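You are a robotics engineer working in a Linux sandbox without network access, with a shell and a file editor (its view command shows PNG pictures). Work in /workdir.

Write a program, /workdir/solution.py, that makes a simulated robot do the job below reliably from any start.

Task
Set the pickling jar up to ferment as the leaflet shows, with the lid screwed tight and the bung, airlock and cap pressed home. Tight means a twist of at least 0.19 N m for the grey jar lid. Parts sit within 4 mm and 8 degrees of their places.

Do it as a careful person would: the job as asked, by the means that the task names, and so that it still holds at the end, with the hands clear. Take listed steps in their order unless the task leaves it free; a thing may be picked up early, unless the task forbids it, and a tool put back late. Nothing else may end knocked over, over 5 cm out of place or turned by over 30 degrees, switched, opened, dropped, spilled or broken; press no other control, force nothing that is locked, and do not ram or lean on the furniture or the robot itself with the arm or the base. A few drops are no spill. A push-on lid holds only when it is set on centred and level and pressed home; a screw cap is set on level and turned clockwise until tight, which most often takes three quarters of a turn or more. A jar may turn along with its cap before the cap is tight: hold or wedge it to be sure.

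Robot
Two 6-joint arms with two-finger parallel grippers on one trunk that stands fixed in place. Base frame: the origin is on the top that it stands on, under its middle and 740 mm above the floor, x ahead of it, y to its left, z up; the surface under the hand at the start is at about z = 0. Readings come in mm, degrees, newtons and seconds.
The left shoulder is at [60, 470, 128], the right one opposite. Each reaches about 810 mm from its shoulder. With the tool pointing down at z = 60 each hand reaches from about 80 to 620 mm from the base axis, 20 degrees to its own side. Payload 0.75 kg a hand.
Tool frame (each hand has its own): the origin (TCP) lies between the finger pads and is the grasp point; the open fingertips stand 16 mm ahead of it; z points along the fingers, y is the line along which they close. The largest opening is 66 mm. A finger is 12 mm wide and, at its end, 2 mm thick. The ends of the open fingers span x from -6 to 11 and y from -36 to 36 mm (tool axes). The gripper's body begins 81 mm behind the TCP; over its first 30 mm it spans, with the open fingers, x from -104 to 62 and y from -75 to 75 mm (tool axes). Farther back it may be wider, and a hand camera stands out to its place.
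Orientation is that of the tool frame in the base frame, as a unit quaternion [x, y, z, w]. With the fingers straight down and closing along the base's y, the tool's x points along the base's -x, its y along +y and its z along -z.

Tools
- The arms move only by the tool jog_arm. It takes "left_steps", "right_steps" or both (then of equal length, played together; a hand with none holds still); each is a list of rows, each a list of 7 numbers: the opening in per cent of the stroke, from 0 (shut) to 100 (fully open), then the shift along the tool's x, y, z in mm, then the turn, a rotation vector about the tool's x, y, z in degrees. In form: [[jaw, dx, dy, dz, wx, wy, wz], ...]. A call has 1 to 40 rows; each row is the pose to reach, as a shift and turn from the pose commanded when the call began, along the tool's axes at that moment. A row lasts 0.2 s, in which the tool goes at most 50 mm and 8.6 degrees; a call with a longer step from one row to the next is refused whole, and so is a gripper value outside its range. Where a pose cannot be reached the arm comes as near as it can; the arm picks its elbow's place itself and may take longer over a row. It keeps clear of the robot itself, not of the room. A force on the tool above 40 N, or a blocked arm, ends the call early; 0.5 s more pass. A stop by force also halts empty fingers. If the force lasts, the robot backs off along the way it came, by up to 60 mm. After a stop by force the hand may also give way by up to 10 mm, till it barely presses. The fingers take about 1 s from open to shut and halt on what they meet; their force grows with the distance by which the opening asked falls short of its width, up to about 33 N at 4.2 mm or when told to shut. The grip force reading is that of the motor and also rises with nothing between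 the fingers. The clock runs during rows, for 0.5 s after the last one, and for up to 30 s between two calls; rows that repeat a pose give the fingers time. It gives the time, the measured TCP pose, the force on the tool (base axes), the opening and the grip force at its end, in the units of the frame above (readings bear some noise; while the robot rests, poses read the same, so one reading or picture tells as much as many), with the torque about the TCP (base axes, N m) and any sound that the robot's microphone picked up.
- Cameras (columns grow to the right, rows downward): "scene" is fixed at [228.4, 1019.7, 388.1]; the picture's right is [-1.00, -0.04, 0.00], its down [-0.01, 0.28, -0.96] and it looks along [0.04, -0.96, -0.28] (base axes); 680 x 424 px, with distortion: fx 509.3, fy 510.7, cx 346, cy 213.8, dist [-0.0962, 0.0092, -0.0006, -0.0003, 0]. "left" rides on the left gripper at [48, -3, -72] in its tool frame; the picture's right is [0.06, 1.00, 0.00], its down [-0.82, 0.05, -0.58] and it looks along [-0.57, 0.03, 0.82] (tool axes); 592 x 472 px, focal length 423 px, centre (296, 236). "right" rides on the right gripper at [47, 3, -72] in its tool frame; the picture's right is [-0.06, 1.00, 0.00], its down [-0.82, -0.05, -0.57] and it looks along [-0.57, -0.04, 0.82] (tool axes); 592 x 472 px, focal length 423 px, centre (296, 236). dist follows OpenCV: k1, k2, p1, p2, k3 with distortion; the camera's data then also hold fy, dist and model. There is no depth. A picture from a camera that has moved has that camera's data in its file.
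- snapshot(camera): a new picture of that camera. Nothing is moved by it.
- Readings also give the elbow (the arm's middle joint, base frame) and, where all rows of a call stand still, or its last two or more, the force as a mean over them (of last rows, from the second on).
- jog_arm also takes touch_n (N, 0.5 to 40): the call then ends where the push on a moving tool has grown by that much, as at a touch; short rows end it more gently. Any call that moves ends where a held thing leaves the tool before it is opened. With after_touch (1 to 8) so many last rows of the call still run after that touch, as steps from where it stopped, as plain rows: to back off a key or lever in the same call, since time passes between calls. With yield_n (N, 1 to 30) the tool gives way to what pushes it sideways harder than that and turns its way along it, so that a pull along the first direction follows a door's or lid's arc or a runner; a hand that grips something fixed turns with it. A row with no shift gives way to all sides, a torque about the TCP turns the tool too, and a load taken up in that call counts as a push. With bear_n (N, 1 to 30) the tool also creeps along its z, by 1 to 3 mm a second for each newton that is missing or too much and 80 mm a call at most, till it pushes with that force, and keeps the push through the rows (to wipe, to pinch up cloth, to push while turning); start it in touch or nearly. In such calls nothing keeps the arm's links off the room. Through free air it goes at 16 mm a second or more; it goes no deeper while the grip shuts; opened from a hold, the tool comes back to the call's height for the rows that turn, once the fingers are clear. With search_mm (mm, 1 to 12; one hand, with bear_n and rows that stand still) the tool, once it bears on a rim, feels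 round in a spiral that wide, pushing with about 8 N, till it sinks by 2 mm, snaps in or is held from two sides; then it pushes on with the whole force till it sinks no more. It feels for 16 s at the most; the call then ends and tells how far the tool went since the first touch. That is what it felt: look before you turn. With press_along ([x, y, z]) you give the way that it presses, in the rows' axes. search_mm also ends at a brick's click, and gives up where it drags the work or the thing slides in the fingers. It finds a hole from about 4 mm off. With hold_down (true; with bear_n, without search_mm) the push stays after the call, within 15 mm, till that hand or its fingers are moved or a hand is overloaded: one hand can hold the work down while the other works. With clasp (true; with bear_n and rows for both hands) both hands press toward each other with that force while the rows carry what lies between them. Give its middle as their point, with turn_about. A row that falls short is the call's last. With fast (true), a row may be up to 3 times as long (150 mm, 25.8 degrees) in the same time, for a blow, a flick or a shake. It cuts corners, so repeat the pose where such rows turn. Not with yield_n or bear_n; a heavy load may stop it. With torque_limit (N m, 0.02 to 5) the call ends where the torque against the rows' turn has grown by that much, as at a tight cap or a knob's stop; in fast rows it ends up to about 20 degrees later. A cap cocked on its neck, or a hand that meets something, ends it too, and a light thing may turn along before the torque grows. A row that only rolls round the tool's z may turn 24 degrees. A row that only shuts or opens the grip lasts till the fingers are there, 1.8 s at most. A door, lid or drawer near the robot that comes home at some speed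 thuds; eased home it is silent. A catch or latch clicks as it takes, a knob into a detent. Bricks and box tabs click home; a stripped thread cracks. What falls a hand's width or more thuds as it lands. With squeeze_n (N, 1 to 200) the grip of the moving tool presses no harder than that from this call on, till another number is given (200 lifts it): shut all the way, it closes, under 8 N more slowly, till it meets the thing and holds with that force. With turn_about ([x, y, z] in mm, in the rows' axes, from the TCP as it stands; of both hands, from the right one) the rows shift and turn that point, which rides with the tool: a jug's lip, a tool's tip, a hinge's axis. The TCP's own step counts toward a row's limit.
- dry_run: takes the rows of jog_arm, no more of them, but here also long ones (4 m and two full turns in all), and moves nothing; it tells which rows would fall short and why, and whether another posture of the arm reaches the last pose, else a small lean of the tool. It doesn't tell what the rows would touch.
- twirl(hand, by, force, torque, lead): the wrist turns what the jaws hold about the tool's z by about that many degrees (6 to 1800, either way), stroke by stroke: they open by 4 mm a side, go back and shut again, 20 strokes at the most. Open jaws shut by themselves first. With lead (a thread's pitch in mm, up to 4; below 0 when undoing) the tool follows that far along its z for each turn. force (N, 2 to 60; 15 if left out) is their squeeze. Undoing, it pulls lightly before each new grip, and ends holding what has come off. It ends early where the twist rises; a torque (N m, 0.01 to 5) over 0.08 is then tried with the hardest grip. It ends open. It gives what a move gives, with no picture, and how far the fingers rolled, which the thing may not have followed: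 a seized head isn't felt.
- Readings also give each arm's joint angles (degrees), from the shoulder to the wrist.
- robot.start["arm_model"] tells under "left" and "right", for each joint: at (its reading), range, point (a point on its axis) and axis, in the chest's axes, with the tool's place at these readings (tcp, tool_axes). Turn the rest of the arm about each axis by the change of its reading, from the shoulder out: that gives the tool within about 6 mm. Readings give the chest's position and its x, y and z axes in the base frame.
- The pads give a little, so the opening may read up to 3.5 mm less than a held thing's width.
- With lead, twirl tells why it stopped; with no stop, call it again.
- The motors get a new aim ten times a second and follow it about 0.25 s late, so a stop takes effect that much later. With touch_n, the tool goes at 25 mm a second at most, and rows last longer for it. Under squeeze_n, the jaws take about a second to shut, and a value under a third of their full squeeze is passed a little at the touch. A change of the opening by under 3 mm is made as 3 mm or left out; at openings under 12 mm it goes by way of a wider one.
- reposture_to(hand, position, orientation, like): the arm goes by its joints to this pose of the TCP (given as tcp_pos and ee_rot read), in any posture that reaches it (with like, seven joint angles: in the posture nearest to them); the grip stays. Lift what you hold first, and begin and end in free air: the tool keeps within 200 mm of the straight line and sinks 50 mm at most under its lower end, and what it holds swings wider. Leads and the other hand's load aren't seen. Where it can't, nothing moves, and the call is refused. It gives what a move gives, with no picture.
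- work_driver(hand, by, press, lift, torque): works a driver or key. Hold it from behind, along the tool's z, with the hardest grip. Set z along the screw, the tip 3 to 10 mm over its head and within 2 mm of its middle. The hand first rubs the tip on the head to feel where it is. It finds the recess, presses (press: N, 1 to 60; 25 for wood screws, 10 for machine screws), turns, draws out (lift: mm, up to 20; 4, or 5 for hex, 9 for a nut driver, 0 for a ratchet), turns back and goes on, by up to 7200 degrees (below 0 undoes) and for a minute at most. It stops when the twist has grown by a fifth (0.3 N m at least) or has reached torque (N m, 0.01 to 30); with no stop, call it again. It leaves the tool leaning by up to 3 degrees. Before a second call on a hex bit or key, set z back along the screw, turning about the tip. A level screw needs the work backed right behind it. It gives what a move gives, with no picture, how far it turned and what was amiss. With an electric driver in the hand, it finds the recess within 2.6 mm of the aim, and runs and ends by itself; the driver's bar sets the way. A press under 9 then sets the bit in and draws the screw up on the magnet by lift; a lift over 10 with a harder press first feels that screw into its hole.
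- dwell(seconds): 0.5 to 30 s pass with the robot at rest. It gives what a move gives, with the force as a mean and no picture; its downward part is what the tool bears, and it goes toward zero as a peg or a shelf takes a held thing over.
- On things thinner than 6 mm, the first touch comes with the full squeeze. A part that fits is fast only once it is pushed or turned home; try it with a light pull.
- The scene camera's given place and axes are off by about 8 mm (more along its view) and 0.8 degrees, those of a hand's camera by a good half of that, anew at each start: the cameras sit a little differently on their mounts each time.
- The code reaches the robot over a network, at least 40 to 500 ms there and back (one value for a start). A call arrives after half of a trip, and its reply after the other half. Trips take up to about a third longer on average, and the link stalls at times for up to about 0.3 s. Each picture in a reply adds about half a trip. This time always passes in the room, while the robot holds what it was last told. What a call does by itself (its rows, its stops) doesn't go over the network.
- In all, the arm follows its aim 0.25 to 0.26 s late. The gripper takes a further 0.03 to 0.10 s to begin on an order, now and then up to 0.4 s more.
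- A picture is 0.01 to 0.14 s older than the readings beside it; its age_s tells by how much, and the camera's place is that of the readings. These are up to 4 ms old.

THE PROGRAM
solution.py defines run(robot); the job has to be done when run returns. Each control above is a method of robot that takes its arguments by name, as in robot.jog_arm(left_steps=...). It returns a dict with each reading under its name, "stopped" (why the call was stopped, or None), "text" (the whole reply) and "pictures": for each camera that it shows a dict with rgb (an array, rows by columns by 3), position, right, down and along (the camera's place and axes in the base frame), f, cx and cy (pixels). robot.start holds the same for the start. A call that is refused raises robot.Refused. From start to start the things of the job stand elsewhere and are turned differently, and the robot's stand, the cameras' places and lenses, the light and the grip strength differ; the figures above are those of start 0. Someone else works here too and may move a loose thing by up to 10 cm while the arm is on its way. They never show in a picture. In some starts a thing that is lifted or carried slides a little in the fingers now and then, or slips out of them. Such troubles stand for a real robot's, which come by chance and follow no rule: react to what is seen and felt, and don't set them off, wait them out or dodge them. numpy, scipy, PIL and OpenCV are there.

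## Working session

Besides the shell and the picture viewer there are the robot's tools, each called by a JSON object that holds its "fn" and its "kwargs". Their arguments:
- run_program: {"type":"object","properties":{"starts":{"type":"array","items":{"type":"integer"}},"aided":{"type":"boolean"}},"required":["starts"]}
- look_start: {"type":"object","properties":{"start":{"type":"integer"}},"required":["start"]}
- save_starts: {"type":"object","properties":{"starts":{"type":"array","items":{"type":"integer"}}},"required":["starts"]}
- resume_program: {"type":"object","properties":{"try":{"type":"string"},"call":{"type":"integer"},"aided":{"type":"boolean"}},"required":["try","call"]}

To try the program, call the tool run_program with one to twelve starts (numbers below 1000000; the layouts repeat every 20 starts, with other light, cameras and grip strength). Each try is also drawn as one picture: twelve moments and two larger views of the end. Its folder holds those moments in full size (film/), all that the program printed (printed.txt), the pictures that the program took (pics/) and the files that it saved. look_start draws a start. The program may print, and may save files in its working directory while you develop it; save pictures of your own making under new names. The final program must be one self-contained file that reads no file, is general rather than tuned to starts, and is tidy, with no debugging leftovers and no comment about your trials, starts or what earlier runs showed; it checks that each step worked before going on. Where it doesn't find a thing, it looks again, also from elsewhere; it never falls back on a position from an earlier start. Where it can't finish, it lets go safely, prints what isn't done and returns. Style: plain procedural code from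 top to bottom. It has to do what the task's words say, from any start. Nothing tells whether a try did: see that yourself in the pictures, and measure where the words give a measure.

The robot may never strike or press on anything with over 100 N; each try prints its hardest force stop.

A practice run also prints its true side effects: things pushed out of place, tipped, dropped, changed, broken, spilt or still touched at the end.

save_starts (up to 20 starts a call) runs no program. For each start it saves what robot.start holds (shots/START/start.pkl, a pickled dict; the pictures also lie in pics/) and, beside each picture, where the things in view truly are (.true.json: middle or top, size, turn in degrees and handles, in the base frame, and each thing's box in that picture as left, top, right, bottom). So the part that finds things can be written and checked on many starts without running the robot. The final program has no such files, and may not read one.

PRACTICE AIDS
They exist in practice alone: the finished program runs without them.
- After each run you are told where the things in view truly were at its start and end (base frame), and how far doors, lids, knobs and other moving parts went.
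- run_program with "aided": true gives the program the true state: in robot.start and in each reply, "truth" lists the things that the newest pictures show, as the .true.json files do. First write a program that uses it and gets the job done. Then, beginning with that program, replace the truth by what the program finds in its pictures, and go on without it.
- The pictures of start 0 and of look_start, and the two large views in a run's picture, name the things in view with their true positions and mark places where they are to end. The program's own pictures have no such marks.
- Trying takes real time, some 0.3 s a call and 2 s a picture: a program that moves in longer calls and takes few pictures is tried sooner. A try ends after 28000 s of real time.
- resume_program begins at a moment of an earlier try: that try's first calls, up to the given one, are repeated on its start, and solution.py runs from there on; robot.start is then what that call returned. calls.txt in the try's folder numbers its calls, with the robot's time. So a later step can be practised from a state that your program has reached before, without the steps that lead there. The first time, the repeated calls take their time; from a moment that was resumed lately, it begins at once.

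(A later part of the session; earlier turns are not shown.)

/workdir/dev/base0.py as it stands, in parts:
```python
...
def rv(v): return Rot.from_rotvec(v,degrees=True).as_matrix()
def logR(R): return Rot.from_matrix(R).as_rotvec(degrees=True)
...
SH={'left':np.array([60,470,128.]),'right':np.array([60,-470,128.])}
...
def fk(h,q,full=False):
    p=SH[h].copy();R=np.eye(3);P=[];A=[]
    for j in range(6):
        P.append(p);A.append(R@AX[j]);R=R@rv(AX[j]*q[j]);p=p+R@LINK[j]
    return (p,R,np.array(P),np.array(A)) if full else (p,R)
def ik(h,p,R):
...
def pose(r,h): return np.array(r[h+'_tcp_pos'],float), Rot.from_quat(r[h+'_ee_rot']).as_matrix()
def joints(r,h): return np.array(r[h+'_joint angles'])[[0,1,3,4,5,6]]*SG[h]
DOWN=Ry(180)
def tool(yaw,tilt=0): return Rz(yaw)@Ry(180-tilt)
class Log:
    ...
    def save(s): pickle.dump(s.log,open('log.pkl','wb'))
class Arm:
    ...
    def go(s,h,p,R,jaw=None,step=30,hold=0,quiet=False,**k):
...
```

```bash
cd /workdir; ls runs/004_start0; cat > dev/an1.py <<'E'
import sys;sys.path.insert(0,'/workdir/dev')
from base0 import *
L=pickle.load(open('runs/004_start0/log.pkl','rb'))
h='right'
for e in L[2:]:
    r=e['reply'];q=joints(r,h);qc=ik(h,*e['cmd']);qm=ik(h,*pose(r,h))
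    p,R,P,A=fk(h,q,True)
    F=np.array(r[h+'_contact_force']);T=np.array(r[h+'_ft_torque'])
    tau=np.array([A[j]@(np.cross((p-P[j])/1000,F)+T) for j in range(6)])
    t=e['tag']
    if t[0]=='sweep':
        j=t[1]
        if j in(0,1,2,4): print(t,'q %.2f qm %.2f err %.2f tau %.2f'%(q[j],qm[j],qm[j]-qc[j],tau[j]))
    elif t[1]<24: print(t,qm-qc,tau)
E
python3 dev/an1.py
```

```text
calls.txt
film
film.png
log.pkl
pics
printed.txt
solution.py
('sweep', 0, 0.3) q 55.70 qm 55.75 err -0.04 tau 0.09
('sweep', 0, 0.6) q 55.90 qm 55.91 err -0.18 tau -0.16
('sweep', 0, 0.9) q 56.20 qm 56.21 err -0.18 tau -0.02
('sweep', 0, 1.2) q 56.60 qm 56.65 err -0.04 tau -0.09
('sweep', 0, 1.5) q 56.80 qm 56.79 err -0.20 tau -0.13
('sweep', 0, 1.8) q 57.10 qm 57.12 err -0.17 tau -0.48
('sweep', 0, 2.1) q 57.30 qm 57.35 err -0.24 tau -0.32
('sweep', 0, 2.4) q 57.70 qm 57.66 err -0.23 tau -0.30
('sweep', 0, 2.1) q 57.70 qm 57.67 err 0.08 tau 0.28
('sweep', 0, 1.8) q 57.30 qm 57.37 err 0.08 tau 0.24
('sweep', 0, 1.5) q 57.10 qm 57.11 err 0.12 tau 0.14
('sweep', 0, 1.2) q 56.80 qm 56.83 err 0.14 tau 0.03
('sweep', 0, 0.9) q 56.50 qm 56.51 err 0.12 tau 0.68
('sweep', 0, 0.6) q 56.20 qm 56.25 err 0.16 tau 0.19
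('sweep', 0, 0.3) q 55.80 qm 55.85 err 0.06 tau -0.30
('sweep', 0, 0) q 55.40 qm 55.41 err -0.08 tau 0.21
('sweep', 0, -0.3) q 55.20 qm 55.23 err 0.04 tau -0.07
('sweep', 0, -0.6) q 54.90 qm 54.93 err 0.03 tau 0.18
('sweep', 0, -0.9) q 54.60 qm 54.65 err 0.06 tau 0.31
('sweep', 0, -1.2) q 54.30 qm 54.31 err 0.02 tau 0.33
('sweep', 0, 3) q 58.30 qm 58.28 err -0.21 tau 0.02
('sweep', 0, -3) q 52.50 qm 52.56 err 0.07 tau -0.58
('sweep', 0, 0) q 55.20 qm 55.25 err -0.24 tau 0.21
('sweep', 1, 0.3) q 6.00 qm 5.91 err 0.02 tau -0.34
('sweep', 1, 0.6) q 6.00 qm 5.99 err -0.20 tau -0.56
('sweep', 1, 0.9) q 5.90 qm 5.96 err -0.53 tau 0.56
('sweep', 1, 1.2) q 6.00 qm 6.02 err -0.77 tau -0.84
('sweep', 1, 1.5) q 6.30 qm 6.29 err -0.80 tau 0.65
('sweep', 1, 1.8) q 6.40 qm 6.34 err -1.04 tau 0.15
('sweep', 1, 2.1) q 6.70 qm 6.72 err -0.96 tau -0.69
('sweep', 1, 2.4) q 6.70 qm 6.69 err -1.29 tau -0.83
('sweep', 1, 2.1) q 6.80 qm 6.78 err -0.91 tau -0.08
('sweep', 1, 1.8) q 6.90 qm 6.89 err -0.50 tau 0.22
('sweep', 1, 1.5) q 6.90 qm 6.83 err -0.26 tau 0.29
('sweep', 1, 1.2) q 6.90 qm 6.83 err 0.05 tau 0.49
('sweep', 1, 0.9) q 6.80 qm 6.82 err 0.34 tau 0.87
('sweep', 1, 0.6) q 6.80 qm 6.78 err 0.59 tau 0.49
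('sweep', 1, 0.3) q 6.80 qm 6.75 err 0.86 tau 0.39
('sweep', 1, 0) q 6.80 qm 6.73 err 1.14 tau 1.12
('sweep', 1, -0.3) q 6.50 qm 6.47 err 1.18 tau 0.99
('sweep', 1, -0.6) q 6.00 qm 6.08 err 1.09 tau 0.39
('sweep', 1, -0.9) q 5.90 qm 5.90 err 1.21 tau 0.90
('sweep', 1, -1.2) q 5.80 qm 5.79 err 1.41 tau 0.90
('sweep', 1, 3) q 8.10 qm 8.07 err -0.51 tau 0.45
('sweep', 1, -3) q 3.90 qm 3.87 err 1.29 tau 0.34
('sweep', 1, 0) q 5.00 qm 5.05 err -0.54 tau -0.04
('sweep', 2, 0.3) q 82.70 qm 82.64 err -0.35 tau -1.14
('sweep', 2, 0.6) q 82.70 qm 82.76 err -0.53 tau -1.65
('sweep', 2, 0.9) q 83.30 qm 83.33 err -0.26 tau -1.55
('sweep', 2, 1.2) q 83.50 qm 83.40 err -0.49 tau -1.48
('sweep', 2, 1.5) q 84.10 qm 84.02 err -0.17 tau -1.82
('sweep', 2, 1.8) q 84.50 qm 84.46 err -0.03 tau -1.62
('sweep', 2, 2.1) q 84.50 qm 84.53 err -0.26 tau -0.58
('sweep', 2, 2.4) q 84.90 qm 84.80 err -0.29 tau -1.57
('sweep', 2, 2.1) q 84.90 qm 84.88 err 0.09 tau 0.39
('sweep', 2, 1.8) q 84.90 qm 84.82 err 0.33 tau 0.98
('sweep', 2, 1.5) q 84.90 qm 84.82 err 0.63 tau 1.44
('sweep', 2, 1.2) q 84.50 qm 84.55 err 0.66 tau 1.60
('sweep', 2, 0.9) q 84.20 qm 84.11 err 0.52 tau 1.30
('sweep', 2, 0.6) q 84.10 qm 84.04 err 0.75 tau 0.96
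('sweep', 2, 0.3) q 83.70 qm 83.63 err 0.64 tau 2.49
('sweep', 2, 0) q 83.40 qm 83.40 err 0.71 tau 1.86
('sweep', 2, -0.3) q 83.20 qm 83.22 err 0.83 tau 1.58
('sweep', 2, -0.6) q 82.50 qm 82.50 err 0.41 tau 2.42
('sweep', 2, -0.9) q 82.30 qm 82.17 err 0.38 tau 1.25
('sweep', 2, -1.2) q 81.80 qm 81.79 err 0.30 tau 1.51
('sweep', 2, 3) q 85.80 qm 85.80 err 0.11 tau -1.64
('sweep', 2, -3) q 80.50 qm 80.68 err 0.99 tau 1.37
('sweep', 2, 0) q 82.40 qm 82.44 err -0.25 tau -1.61
('sweep', 4, 0.3) q 91.80 qm 91.76 err -0.26 tau -0.69
('sweep', 4, 0.6) q 92.30 qm 92.22 err -0.10 tau 0.21
('sweep', 4, 0.9) q 92.50 qm 92.57 err -0.05 tau -0.21
('sweep', 4, 1.2) q 92.70 qm 92.70 err -0.22 tau -0.50
('sweep', 4, 1.5) q 93.00 qm 93.07 err -0.15 tau -0.46
('sweep', 4, 1.8) q 93.20 qm 93.15 err -0.38 tau -0.37
('sweep', 4, 2.1) q 93.40 qm 93.41 err -0.41 tau -0.47
('sweep', 4, 2.4) q 93.50 qm 93.42 err -0.71 tau -1.05
('sweep', 4, 2.1) q 93.60 qm 93.56 err -0.27 tau 0.00
('sweep', 4, 1.8) q 93.50 qm 93.49 err -0.03 tau -0.10
('sweep', 4, 1.5) q 93.50 qm 93.52 err 0.30 tau 0.69
('sweep', 4, 1.2) q 93.20 qm 93.23 err 0.31 tau 0.67
('sweep', 4, 0.9) q 92.80 qm 92.83 err 0.21 tau 0.37
('sweep', 4, 0.6) q 92.80 qm 92.76 err 0.44 tau 0.66
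('sweep', 4, 0.3) q 92.40 qm 92.41 err 0.39 tau 0.69
('sweep', 4, 0) q 92.00 qm 91.95 err 0.23 tau 0.70
('sweep', 4, -0.3) q 92.00 qm 91.90 err 0.48 tau 0.79
('sweep', 4, -0.6) q 91.50 qm 91.44 err 0.32 tau 0.12
('sweep', 4, -0.9) q 91.00 qm 91.07 err 0.25 tau 0.01
('sweep', 4, -1.2) q 91.00 qm 90.98 err 0.46 tau 0.94
('sweep', 4, 3) q 94.40 qm 94.42 err -0.30 tau -0.37
('sweep', 4, -3) q 89.40 qm 89.38 err 0.65 tau 0.62
('sweep', 4, 0) q 91.70 qm 91.68 err -0.04 tau 0.16
('rand', 0) [ 0.12 -0.63 -0.5  -0.13  0.48  0.48] [-0.07 -0.83 -0.92 -0.03 -0.14  0.01]
('rand', 1) [-0.12 -0.7  -0.44 -0.11  0.49  0.24] [-0.04 -1.15 -0.95 -0.04 -0.01 -0.03]
('rand', 2) [-0.21  0.12 -0.64 -0.06  0.58  0.12] [-0.06 -0.91 -1.68 -0.02 -0.66 -0.01]
('rand', 3) [-0.16  0.35 -0.24  0.23 -0.02 -0.13] [-0.42 -0.27 -2.26  0.02 -1.46  0.02]
('rand', 4) [-0.53 -0.86  0.44  0.5   0.06 -0.52] [ 0.29  0.33  1.67 -0.12  0.68 -0.02]
('rand', 5) [-0.57 -1.   -0.27  0.54  0.57 -0.48] [ 0.08 -0.85 -0.96  0.08  0.08 -0.04]
('rand', 6) [-0.4  -0.86  0.87  0.83 -0.28 -0.56] [ 0.15  0.4   2.25  0.06  1.08 -0.04]
('rand', 7) [-0.84 -0.45 -0.09  0.87  0.16 -0.74] [-0.17 -0.49 -1.31 -0.02 -0.38  0.01]
('rand', 8) [-0.96 -0.22  0.09  0.9  -0.25 -0.87] [-0.21 -0.47 -1.38 -0.07 -0.75 -0.04]
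('rand', 9) [-0.45 -0.84  0.64  0.61 -0.02 -0.49] [-0.1   0.88  2.89  0.33  1.55  0.01]
('rand', 10) [-0.36 -0.8   0.58  0.5  -0.07 -0.48] [-0.57  0.92  2.84  0.12  1.51  0.03]
('rand', 11) [-0.02 -0.83 -0.19  0.55  0.52 -0.44] [ 0.28 -0.25  0.06  0.19  0.32  0.05]
('rand', 12) [-0.69  1.1   0.18  0.67 -0.44 -0.63] [ 0.4   0.81 -0.06  0.21 -0.7   0.01]
('rand', 13) [-1.02  1.02 -0.84  0.86  0.58 -1.06] [ 0.1  -0.27 -2.1  -0.   -1.08 -0.04]
('rand', 14) [-0.67  0.11  0.49  0.86  0.03 -0.55] [ 0.09  0.93  1.89  0.09  0.56 -0.02]
('rand', 15) [-0.38 -1.02  0.43  0.19  0.1   0.16] [0.24 0.25 1.49 0.06 0.78 0.01]
('rand', 16) [-0.34 -0.92 -0.28  0.18  0.36  0.24] [-0.2  -0.64 -1.   -0.06 -0.1   0.02]
('rand', 17) [-0.38  0.7   0.58  0.28 -0.04 -0.33] [-0.13  1.15  1.2  -0.14 -0.08 -0.03]
('rand', 18) [-0.34  0.11 -0.12  0.49 -0.5  -0.8 ] [ 0.1  -0.24 -2.03  0.07 -1.28 -0.  ]
('rand', 19) [-0.93  0.14 -0.06  0.54 -0.2  -0.93] [-0.1  -0.24 -1.81 -0.19 -0.73 -0.  ]
('rand', 20) [-0.76 -0.34  0.    0.57 -0.1  -0.67] [-0.19 -0.3  -1.67 -0.24 -0.6  -0.02]
('rand', 21) [-0.51 -0.8   0.79  0.72 -0.17 -0.36] [0.53 0.47 2.45 0.05 1.32 0.01]
('rand', 22) [-0.64 -0.72  0.33  0.73  0.22 -0.61] [-0.05 -0.36  0.62 -0.08  0.75  0.  ]
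('rand', 23) [-0.67 -0.17  0.49  0.94 -0.23 -0.6 ] [-0.41  0.57  1.26 -0.26  0.39 -0.  ]
```

```bash
cd /workdir; cat > dev/an2.py <<'E'
import sys;sys.path.insert(0,'/workdir/dev')
from base0 import *
L=pickle.load(open('runs/004_start0/log.pkl','rb'))
h='right'
for hyp in range(4):
    pc,Rc=pose(L[0]['reply'],h);E=[]
    for a,e in zip(L[:-1],L[1:]):
        row=np.array(e['args']['right_steps'][-1]);pm,Rm=pose(a['reply'],h)
        Rp=Rm if hyp&1 else Rc
        pc=pc+Rp@row[1:4]
        Rr=Rm if hyp&2 else Rc
        Rc=rv(Rr@row[4:])@Rc
        E.append(ik(h,*pose(e['reply'],h))-ik(h,pc,Rc))
    E=np.array(E)
    print(hyp,E[:139].mean(0),E[139:].mean(0),E[139:].std(0))
    if hyp in(1,3): print(E[139::3])
E
python3 dev/an2.py
```

```text
0 [-0.11 -0.09  0.08  0.19  0.03  0.04] [-0.4  -0.12  0.11  0.49  0.   -0.36] [0.32 0.68 0.5  0.33 0.32 0.37]
1 [-0.1   0.11 -0.2   0.19  0.11  0.04] [-0.36 -0.    1.84  0.48 -1.83 -0.23] [0.34 0.73 1.75 0.34 1.58 0.6 ]
[[ 0.09 -0.33 -0.85 -0.13  0.53  0.45]
 [-0.27  0.69 -0.41  0.26 -0.15 -0.29]
 [-0.46 -0.53  0.58  0.84 -0.32 -0.62]
 [-0.61 -0.64  0.84  0.62 -0.44 -0.56]
 [-0.63  1.19  0.06  0.67 -0.42 -0.58]
 [-0.53 -0.87  0.8   0.21 -0.41 -0.02]
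 [-0.63  0.27  0.64  0.51 -1.44 -1.02]
 [-0.59 -0.53  1.52  0.76 -1.14 -0.59]
 [-0.23 -0.73  1.94  0.15 -1.61 -0.14]
 [-0.09 -0.62  2.17  0.41 -1.85 -0.03]
 [-0.07  1.05  1.05  0.68 -0.98 -0.58]
 [-0.16 -0.96  2.5  -0.08 -1.97  0.2 ]
 [-0.    0.75  1.78  0.69 -2.47 -0.58]
 [-0.21 -1.05  3.78  0.18 -3.34  0.12]
 [ 0.17  1.34  2.21  0.14 -3.11  0.49]
 [-0.29  0.12  3.21  0.6  -3.92  1.08]
 [-0.04 -0.54  4.05  0.66 -3.77  0.09]
 [-0.26 -0.29  3.86  1.03 -3.47 -1.38]
 [-0.12 -1.26  6.05  0.41 -4.96  0.62]
 [-0.01  0.76  4.04  0.48 -4.27  0.43]]
2 [-0.1  -0.09  0.07  0.18  0.04  0.04] [-0.71  0.22 -0.11  0.82  0.02 -0.78] [0.93 0.81 0.69 1.04 0.78 1.07]
3 [-0.1   0.11 -0.2   0.18  0.11  0.04] [-0.61  0.17  1.56  0.8  -1.54 -0.59] [0.79 0.75 1.64 0.99 1.68 0.71]
[[ 0.08 -0.17 -1.08 -0.11  0.84  0.41]
 [-0.27  0.86 -0.59  0.24  0.13 -0.29]
 [ 0.01 -0.47  0.51  0.13 -0.23 -0.26]
 [-0.28 -0.37  0.53 -0.1   0.08 -0.37]
 [-0.11  1.15  0.13 -0.18 -0.48 -0.17]
 [ 0.51 -0.87  0.7  -1.45 -0.4   1.11]
 [-1.32  0.58  0.39  1.25 -1.12 -1.85]
 [-0.36  0.36  0.33  0.26  0.53 -0.18]
 [-0.57 -0.95  2.15  0.85 -2.   -0.64]
 [-0.36 -0.31  1.76  0.95 -1.3  -0.42]
 [-0.4   1.1   0.99  1.37 -0.88 -1.28]
 [-0.31 -0.66  2.06  0.24 -1.39 -0.3 ]
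 [-1.02  0.61  1.88  2.22 -2.68 -1.91]
 [-0.85 -1.64  4.48  1.4  -4.34 -0.67]
 [-0.62  0.99  2.53  1.58 -3.71 -0.75]
 [-2.61 -0.23  3.06  2.54 -4.77 -1.41]
 [-0.91 -0.14  3.55  2.09 -3.1  -0.62]
 [ 0.76  0.72  2.36 -0.76 -1.84 -0.1 ]
 [-0.59 -0.73  5.11  1.48 -3.99  0.1 ]
 [-0.55  1.34  3.38  1.33 -3.33 -0.24]]
```

```bash
cd /workdir; cat > dev/an2.py <<'E'
import sys;sys.path.insert(0,'/workdir/dev')
from base0 import *
from scipy.optimize import least_squares
L=pickle.load(open('runs/004_start0/log.pkl','rb'))
h='right'
QM=np.array([ik(h,*pose(e['reply'],h)) for e in L])
def chain(x):
    pc,Rc=pose(L[0]['reply'],h);pc=pc+x[:3];Rc=rv(x[3:6])@Rc;Q=[ik(h,pc,Rc)]
    for e in L[1:]:
        row=np.array(e['args']['right_steps'][-1])
        pc=pc+Rc@row[1:4];Rc=Rc@rv(row[4:]);Q.append(ik(h,pc,Rc))
    return np.array(Q)
def res(x):
    Q=chain(x);E=(QM-Q)[1:];mv=np.diff(QM,axis=0)
    m=np.abs(mv)>0.6
    return ((E+np.sign(mv)*x[6:12])*m).ravel()
s=least_squares(res,np.zeros(12),diff_step=1e-3,x_scale=1.0)
print(s.x); print('init meas rot vs DOWN',logR(pose(L[0]['reply'],h)[1]@DOWN.T))
Q=chain(s.x);E=(QM-Q)[1:];mv=np.diff(QM,axis=0)
for j in range(6):
    for sg in(1,-1):
        m=mv[:,j]*sg>0.6
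        print(j,sg,m.sum(),E[m,j].mean().round(2),E[m,j].std().round(2))
print(np.c_[QM[1:],mv,E][139:175])
E
python3 dev/an2.py
```

```text
[ 0.2  -1.21  1.83  0.39  0.18 -0.04  0.16  0.6   0.44  0.08  0.24  0.21]
init meas rot vs DOWN [-0.69  0.34  0.11]
0 1 22 -0.16 0.18
0 -1 22 0.16 0.22
1 1 15 -0.46 0.19
1 -1 14 0.76 0.57
2 1 28 -0.4 0.34
2 -1 16 0.53 0.25
3 1 14 -0.09 0.32
3 -1 10 0.06 0.18
4 1 20 -0.19 0.15
4 -1 25 0.29 0.31
5 1 26 -0.2 0.17
5 -1 18 0.22 0.31
[[ 53.97   8.7   84.92   3.89  79.02 -30.59  -1.32   3.45   2.05   3.73 -12.69 -65.6    0.35  -0.36  -0.64  -0.54   0.53   0.71]
 [ 53.99   9.25  85.     3.9   78.39 -30.62   0.01   0.55   0.08   0.01  -0.63  -0.03   0.11  -0.42  -0.57  -0.51   0.54   0.46]
 [ 54.3    9.29  85.84   3.9   78.18 -30.34   0.31   0.05   0.84  -0.    -0.21   0.28   0.01   0.4   -0.77  -0.47   0.63   0.35]
 [ 38.57 -21.02 107.45  13.55  81.33 -47.77 -15.73 -30.32  21.61   9.65   3.15 -17.43   0.37   0.54  -0.35  -0.28  -0.1    0.32]
 [ 35.2  -21.11 107.63  14.45  81.51 -51.25  -3.37  -0.09   0.18   0.9    0.18  -3.48  -0.01  -0.69   0.32  -0.02  -0.03  -0.07]
 [ 35.15 -21.09 108.19  14.55  80.63 -51.57  -0.05   0.03   0.55   0.1   -0.88  -0.32  -0.06  -0.83  -0.39   0.03   0.48  -0.03]
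 [ 28.3  -20.67 108.47   2.47  79.27  -8.02  -6.85   0.42   0.28 -12.08  -1.36  43.55   0.13  -0.73   0.75   0.29  -0.27  -0.08]
 [ 29.28 -20.69 108.44   2.2   79.16  -6.77   0.97  -0.02  -0.03  -0.27  -0.11   1.25  -0.31  -0.32  -0.21   0.33   0.17  -0.25]
 [ 29.43 -20.73 108.53   2.16  79.11  -6.62   0.16  -0.04   0.09  -0.04  -0.06   0.16  -0.43  -0.09  -0.03   0.36  -0.24  -0.39]
 [ 53.71   5.49  89.09 -12.08  75.23  52.17  24.28  26.22 -19.44 -14.24  -3.88  58.78  -0.21  -0.56   0.51   0.2    0.09  -0.27]
 [ 54.76   5.67  88.55 -12.33  75.72  53.06   1.06   0.18  -0.54  -0.25   0.49   0.89  -0.12  -0.52   0.45   0.1    0.04  -0.27]
 [ 54.64   6.51  88.51 -12.3   74.65  53.02  -0.12   0.84  -0.04   0.03  -1.07  -0.04   0.21  -0.55  -0.32   0.14   0.63  -0.22]
 [ 17.49 -12.33 101.78  -2.56  82.57  19.6  -37.15 -18.84  13.27   9.75   7.92 -33.42  -0.2    1.15   0.04   0.18  -0.38  -0.19]
 [ 18.45 -12.32 103.26  -2.59  81.09  20.63   0.96   0.01   1.48  -0.04  -1.48   1.03  -0.55   1.08  -0.98   0.37   0.64  -0.62]
 [ 18.33 -12.37 102.99  -2.51  81.25  20.61  -0.12  -0.04  -0.27   0.08   0.16  -0.02  -0.2    0.17   0.36   0.37   0.09  -0.12]
 [ 45.13 -12.3  109.27   4.51  78.19 -44.64  26.79   0.06   6.28   7.02  -3.06 -65.24  -0.04  -0.79   0.31  -0.24   0.11   0.52]
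 [ 45.15 -12.05 109.24   4.51  77.63 -44.64   0.03   0.25  -0.04   0.    -0.56  -0.    -0.    -0.69  -0.4   -0.26   0.37   0.6 ]
 [ 47.71 -12.17 108.88   4.37  80.   -42.36   2.55  -0.13  -0.36  -0.15   2.37   2.28  -0.03   0.94   0.47  -0.14  -0.03   0.03]
 [ 42.13 -33.4  125.37  -3.21  80.61  27.47  -5.58 -21.23  16.5   -7.58   0.62  69.83   0.22   0.33  -0.22   0.01  -0.46  -0.26]
 [ 42.18 -34.36 127.12  -3.24  80.25  28.03   0.06  -0.96   1.75  -0.03  -0.36   0.56  -0.37   0.36  -0.15   0.07  -0.17  -0.39]
 [ 43.14 -34.42 127.41  -3.32  79.76  29.13   0.95  -0.06   0.29  -0.08  -0.49   1.09  -0.22  -0.11  -0.09   0.1   -0.06  -0.14]
 [ 32.99  -2.19  99.98   8.92  76.04 -54.54 -10.14  32.23 -27.44  12.24  -3.72 -83.67  -0.19  -0.65   0.65   0.25  -0.16  -0.01]
 [ 34.4   -1.26  99.87   8.81  75.02 -53.42   1.41   0.94  -0.11  -0.11  -1.02   1.13  -0.33  -0.56   0.19   0.26   0.23  -0.26]
 [ 34.91  -1.25  99.86   8.94  75.2  -52.76   0.51   0.01  -0.01   0.13   0.18   0.66  -0.36  -0.01   0.36   0.47  -0.22  -0.26]
 [ 69.51   1.49  86.8  -12.2   81.05  50.51  34.61   2.74 -13.06 -21.14   5.84 103.27  -0.04  -0.33   0.24  -0.13  -0.02  -0.34]
 [ 69.06   1.5   87.48 -12.31  80.08  50.47  -0.45   0.01   0.69  -0.11  -0.97  -0.04   0.42  -0.03  -0.78  -0.36   0.59   0.22]
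 [ 66.65   3.61  86.78 -11.99  78.8   48.22  -2.41   2.11  -0.7    0.32  -1.28  -2.25   0.13  -0.14  -0.03  -0.4    0.5   -0.06]
 [ 40.45   6.34  85.46   0.67  87.28 -23.17 -26.19   2.73  -1.32  12.66   8.48 -71.39   0.18  -0.4    0.37  -0.    -0.17   0.23]
 [ 39.89   7.4   83.55   0.68  88.14 -23.72  -0.56   1.06  -1.92   0.01   0.86  -0.55   0.13  -0.44   0.55  -0.    -0.3    0.17]
 [ 39.99   7.32  84.79   0.7   87.1  -23.64   0.09  -0.08   1.24   0.02  -1.04   0.08  -0.15   0.05  -0.43   0.02   0.3   -0.09]
 [ 34.27  -0.12  89.62   1.73  76.37  -4.55  -5.72  -7.44   4.84   1.03 -10.73  19.09   0.24   1.29  -0.75   0.18   0.64  -0.29]
 [ 34.05  -0.63  90.38   1.77  76.13  -4.64  -0.22  -0.51   0.76   0.04  -0.24  -0.09   0.17   1.19  -0.41   0.17   0.41  -0.21]
 [ 33.26  -1.85  90.93   1.82  76.37  -5.21  -0.79  -1.22   0.55   0.06   0.24  -0.57   0.14   1.26  -0.76   0.03   0.24  -0.  ]
 [ 55.32   1.02  84.49   3.46  77.65 -12.07  22.07   2.87  -6.44   1.64   1.27  -6.87   0.05  -0.52   0.34  -0.51  -0.04   0.47]
 [ 55.36   1.05  85.31   3.45  77.68 -12.15   0.04   0.03   0.82  -0.01   0.03  -0.08   0.15   1.05  -0.61  -0.55   0.21   0.47]
 [ 56.81   0.83  86.44   3.22  77.01 -10.99   1.44  -0.22   1.13  -0.23  -0.67   1.16   0.03   1.26  -0.39  -0.32   0.13   0.07]]
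```

```bash
cd /workdir; cat > dev/exp2.py <<'E'
def run(robot):
    robot=Log(robot);A=Arm(robot);t0=time.time()
    T={}
    for t in robot.start['truth']: T.setdefault(t['name'].split()[-1],[]).append(np.array(t['centre']))
    T['block']=[np.array([418,-95,30.])]
    def view(h,c,dyaw,tilt,dist):
        az=np.degrees(np.arctan2(c[1]-SH[h][1],c[0]-SH[h][0]))+dyaw
        R=tool(az,tilt);along=R@np.array([-0.55,0,0.835])
        p=c-along*(dist-86)
        q=ik(h,p,R)
        if q is None or q[4]>124 or abs(q[5])>170 or abs(q[3])>120: print('skip',h,c,q);return
        p0=A.cmd[h][0]
        if np.linalg.norm((p-p0)[:2])>60 and min(p[2],p0[2])<170:
            A.go(h,[p0[0],p0[1],max(p0[2],175)],A.cmd[h][1],quiet=True,step=45)
            A.go(h,[p[0],p[1],max(p[2],175)],R,quiet=True,step=45)
        A.go(h,p,R,hold=1,step=45)
        t=time.time();robot.snapshot(camera=h);print('pic',time.time()-t,time.time()-t0)
    try:
        h='right'
        jt=T['jar'][0]+[0,0,55]
        view(h,jt,0,0,200);view(h,jt,0,-20,200);view(h,jt,-40,0,280);view(h,T['jar'][0]+[0,0,20],0,35,260)
        for n in('cap','bung','block','lid','airlock'):
            c=T[n][0]
            view(h,c,0,0 if n in('cap','bung','block') else 20,160)
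            if n!='airlock':view(h,c,0,30,190)
        view(h,T['airlock'][0],-30,20,170)
        A.go(h,[*A.cmd[h][0][:2],200],A.cmd[h][1]);A.go(h,[280,-300,250],tool(30))
        h='left'
        for n in('collar','weight','plate','float','airlock'):
            c=T[n][-1]
            view(h,c,0,0,160)
            view(h,c,0,30,190)
        view(h,jt,0,10,220)
    finally: robot.save()
E
cat dev/base0.py dev/exp2.py > solution.py
```

```text
(no output)
```

{"fn": "run_program", "kwargs": {"starts": [0], "aided": true}}

```text
start 0: the program ran to its end; ended at 107 s after 74 calls; force stops 0; side effects: none; picture: runs/005_start0/film.png
truly, at the start (base frame, mm): pickling jar middle [193.0, -58.0, 63.0], turned -125.0 degrees; white press plate middle [176.0, 158.0, 18.0], turned 108.0 degrees; stoneware weight middle [184.0, 353.0, 8.0], turned 118.0 degrees; stoneware weight middle [385.0, 418.0, 8.0], turned 0.0 degrees; green batch collar middle [406.0, 259.0, 8.0], turned -139.0 degrees; blue float middle [359.0, 82.0, 17.0], turned -22.0 degrees; grey jar lid middle [514.0, -74.0, 25.0], turned -166.0 degrees; orange rubber bung middle [367.0, -273.0, 12.0], turned -130.0 degrees; clear airlock middle [307.0, 20.0, 18.0], turned -46.0 degrees; red airlock cap middle [265.0, -244.0, 8.0], turned -18.0 degrees; leaflet middle [630.0, 323.0, 133.0], turned -94.0 degrees
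truly, at the end (base frame, mm): pickling jar middle [190.0, -56.0, 63.0], turned -121.0 degrees; white press plate middle [176.0, 158.0, 18.0], turned 108.0 degrees; stoneware weight middle [184.0, 353.0, 8.0], turned 118.0 degrees; stoneware weight middle [385.0, 418.0, 8.0], turned 0.0 degrees; green batch collar middle [406.0, 259.0, 8.0], turned -139.0 degrees; blue float middle [359.0, 82.0, 17.0], turned -22.0 degrees; grey jar lid middle [514.0, -74.0, 25.0], turned -166.0 degrees; orange rubber bung middle [367.0, -273.0, 12.0], turned -130.0 degrees; clear airlock middle [307.0, 20.0, 18.0], turned -46.0 degrees; red airlock cap middle [265.0, -244.0, 8.0], turned -18.0 degrees

go right [ 353.81 -162.24   76.61] err [-1.01 -0.56 -5.51] [-0.71  1.02 -0.33] None [5.6, 4.4, -0.5] 66.1
pic 1.2569918632507324 58.30504274368286
go right [ 469.25 -113.03   69.14] err [-1.15  2.53  8.66] [ 0.64 -0.05  0.01] None [1.3, 2.3, 2.4] 66.1
pic 1.2178857326507568 66.64233231544495
go right [ 443.95 -135.1    71.61] err [ -3.05   0.7  -11.31] [-0.62  1.31  0.11] None [6.1, 5.8, -1.1] 66.1
pic 1.2916150093078613 70.07274794578552
go right [280.27 -33.02  62.14] err [ 7.83 12.32 40.56] [ 5.3  -1.34 -2.06] None [5.2, 0.1, 33.1] 65.5
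pic 1.756937026977539 79.41990256309509
go right [250.63 -16.95  68.11] err [ 5.07 -1.85  5.39] [ 0.57 -0.46 -0.87] None [0.3, -6.8, 1.1] 65.8
pic 2.387860059738159 86.37260794639587
go right [250.63 -16.95 200.  ] err [  0.67   0.05 -16.5 ] [-1.7   0.27 -0.24] None [0.7, -0.7, -3.8] 66.1
go right [ 280. -300.  250.] err [ 3.8  3.3 -3.1] [ 0.5 -0.1 -0.2] None [5.7, 4.2, 2.0] 66.1
go left [371.25 280.19  69.79] err [ 1.35 -1.89  5.71] [-0.27 -0.52  0.05] None [0.5, -1.1, 3.4] 66.1
pic 1.357088327407837 98.21057152748108
go left [326.64 307.4   54.61] err [ 0.16 -0.1  -2.61] [0.11 0.63 0.25] None [5.7, -3.5, -0.6] 66.1
pic 1.1751737594604492 102.34670090675354
go left [344.81 424.43  69.79] err [ 2.99 -2.13  4.81] [-0.76 -0.86  0.03] None [0.6, 0.4, 3.3] 66.1
pic 1.8804476261138916 111.79501748085022
go left [293.21 432.69  54.61] err [ 0.99 -0.59 -0.61] [-0.43  0.4   0.18] None [6.1, 0.1, -1.0] 66.1
pic 1.3867928981781006 115.9962830543518
go left [161.82 196.15  79.79] err [ 1.18 -0.95  2.71] [-0.68 -0.78 -0.03] None [-0.4, -0.7, 3.1] 66.1
pic 1.2047288417816162 126.51894021034241
go left [143.61 245.13  64.61] err [ 0.49 -0.93 -1.61] [ 0.29 -0.58 -0.07] None [2.2, -4.9, 0.4] 66.1
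pic 1.3415882587432861 130.76785469055176
go left [334.16 114.24  78.79] err [ 0.34 -2.14  4.61] [-0.61 -0.47  0.07] None [0.9, -0.9, 3.0] 66.1
pic 1.2410869598388672 139.95275926589966
go left [302.26 155.63  63.61] err [ 1.34  0.47 -6.41] [ 0.91  0.36 -0.15] None [4.2, -4.9, -1.6] 66.1
pic 1.8288378715515137 145.03518557548523
go left [287.42  55.68  79.79] err [1.58 0.92 5.91] [-0.41 -0.69  0.06] None [0.9, -2.1, 3.0] 66.1
pic 2.0526885986328125 155.46995520591736
go left [262.27 101.49  64.61] err [ 0.53  1.11 -7.21] [1.39 0.1  0.05] None [3.4, -5.8, -1.3] 66.1
pic 1.3752315044403076 160.1058690547943
go left [170.53  31.22 215.39] err [0.27 3.98 0.71] [ 0.17 -0.6   0.2 ] None [-1.3, 7.2, -3.1] 66.1
pic 1.609161376953125 169.2368085384369
```

```bash
cd /workdir; cat runs/005_start0/printed.txt | grep -v ^go | tail -8
```

```text
pic 1.3867928981781006 115.9962830543518
pic 1.2047288417816162 126.51894021034241
pic 1.3415882587432861 130.76785469055176
pic 1.2410869598388672 139.95275926589966
pic 1.8288378715515137 145.03518557548523
pic 2.0526885986328125 155.46995520591736
pic 1.3752315044403076 160.1058690547943
pic 1.609161376953125 169.2368085384369
```

```bash
cd /workdir; cat > dev/logio.py <<'E'
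import pickle,cv2,numpy as np
def load(run):
    import glob
    f=glob.glob(f'/workdir/runs/{run}*/log.pkl')[0]
    L=pickle.load(open(f,'rb'));P=[];last=L[0]['reply']
    for i,e in enumerate(L):
        r=e['reply']
        if 'left_tcp_pos' in r: last=r
        for c,p in r['pictures'].items():
            p['rgb']=cv2.imdecode(p['png'],1)[:,:,::-1].copy();p['cam']=c;p['reading']=last;p['truth']=r.get('truth');p['i']=i;P.append(p)
    return L,P
def mont(ims,cols,f,scale=1):
    ims=[cv2.resize(i,None,fx=scale,fy=scale,interpolation=cv2.INTER_AREA if scale<1 else cv2.INTER_CUBIC) for i in ims]
    h=max(i.shape[0] for i in ims);w=max(i.shape[1] for i in ims)
    M=np.zeros((h*((len(ims)+cols-1)//cols),w*cols,3),np.uint8)
    for k,i in enumerate(ims): M[k//cols*h:k//cols*h+i.shape[0],k%cols*w:k%cols*w+i.shape[1]]=i
    cv2.imwrite(f,M[:,:,::-1])
E
python3 -c "
import sys;sys.path.insert(0,'dev')
from logio import *
L,P=load('005');P=P[3:];print(len(P))
mont([p['rgb'] for p in P[:12]],3,'tmp/a.png');mont([p['rgb'] for p in P[12:]],3,'tmp/b.png')"
```

```text
25
```

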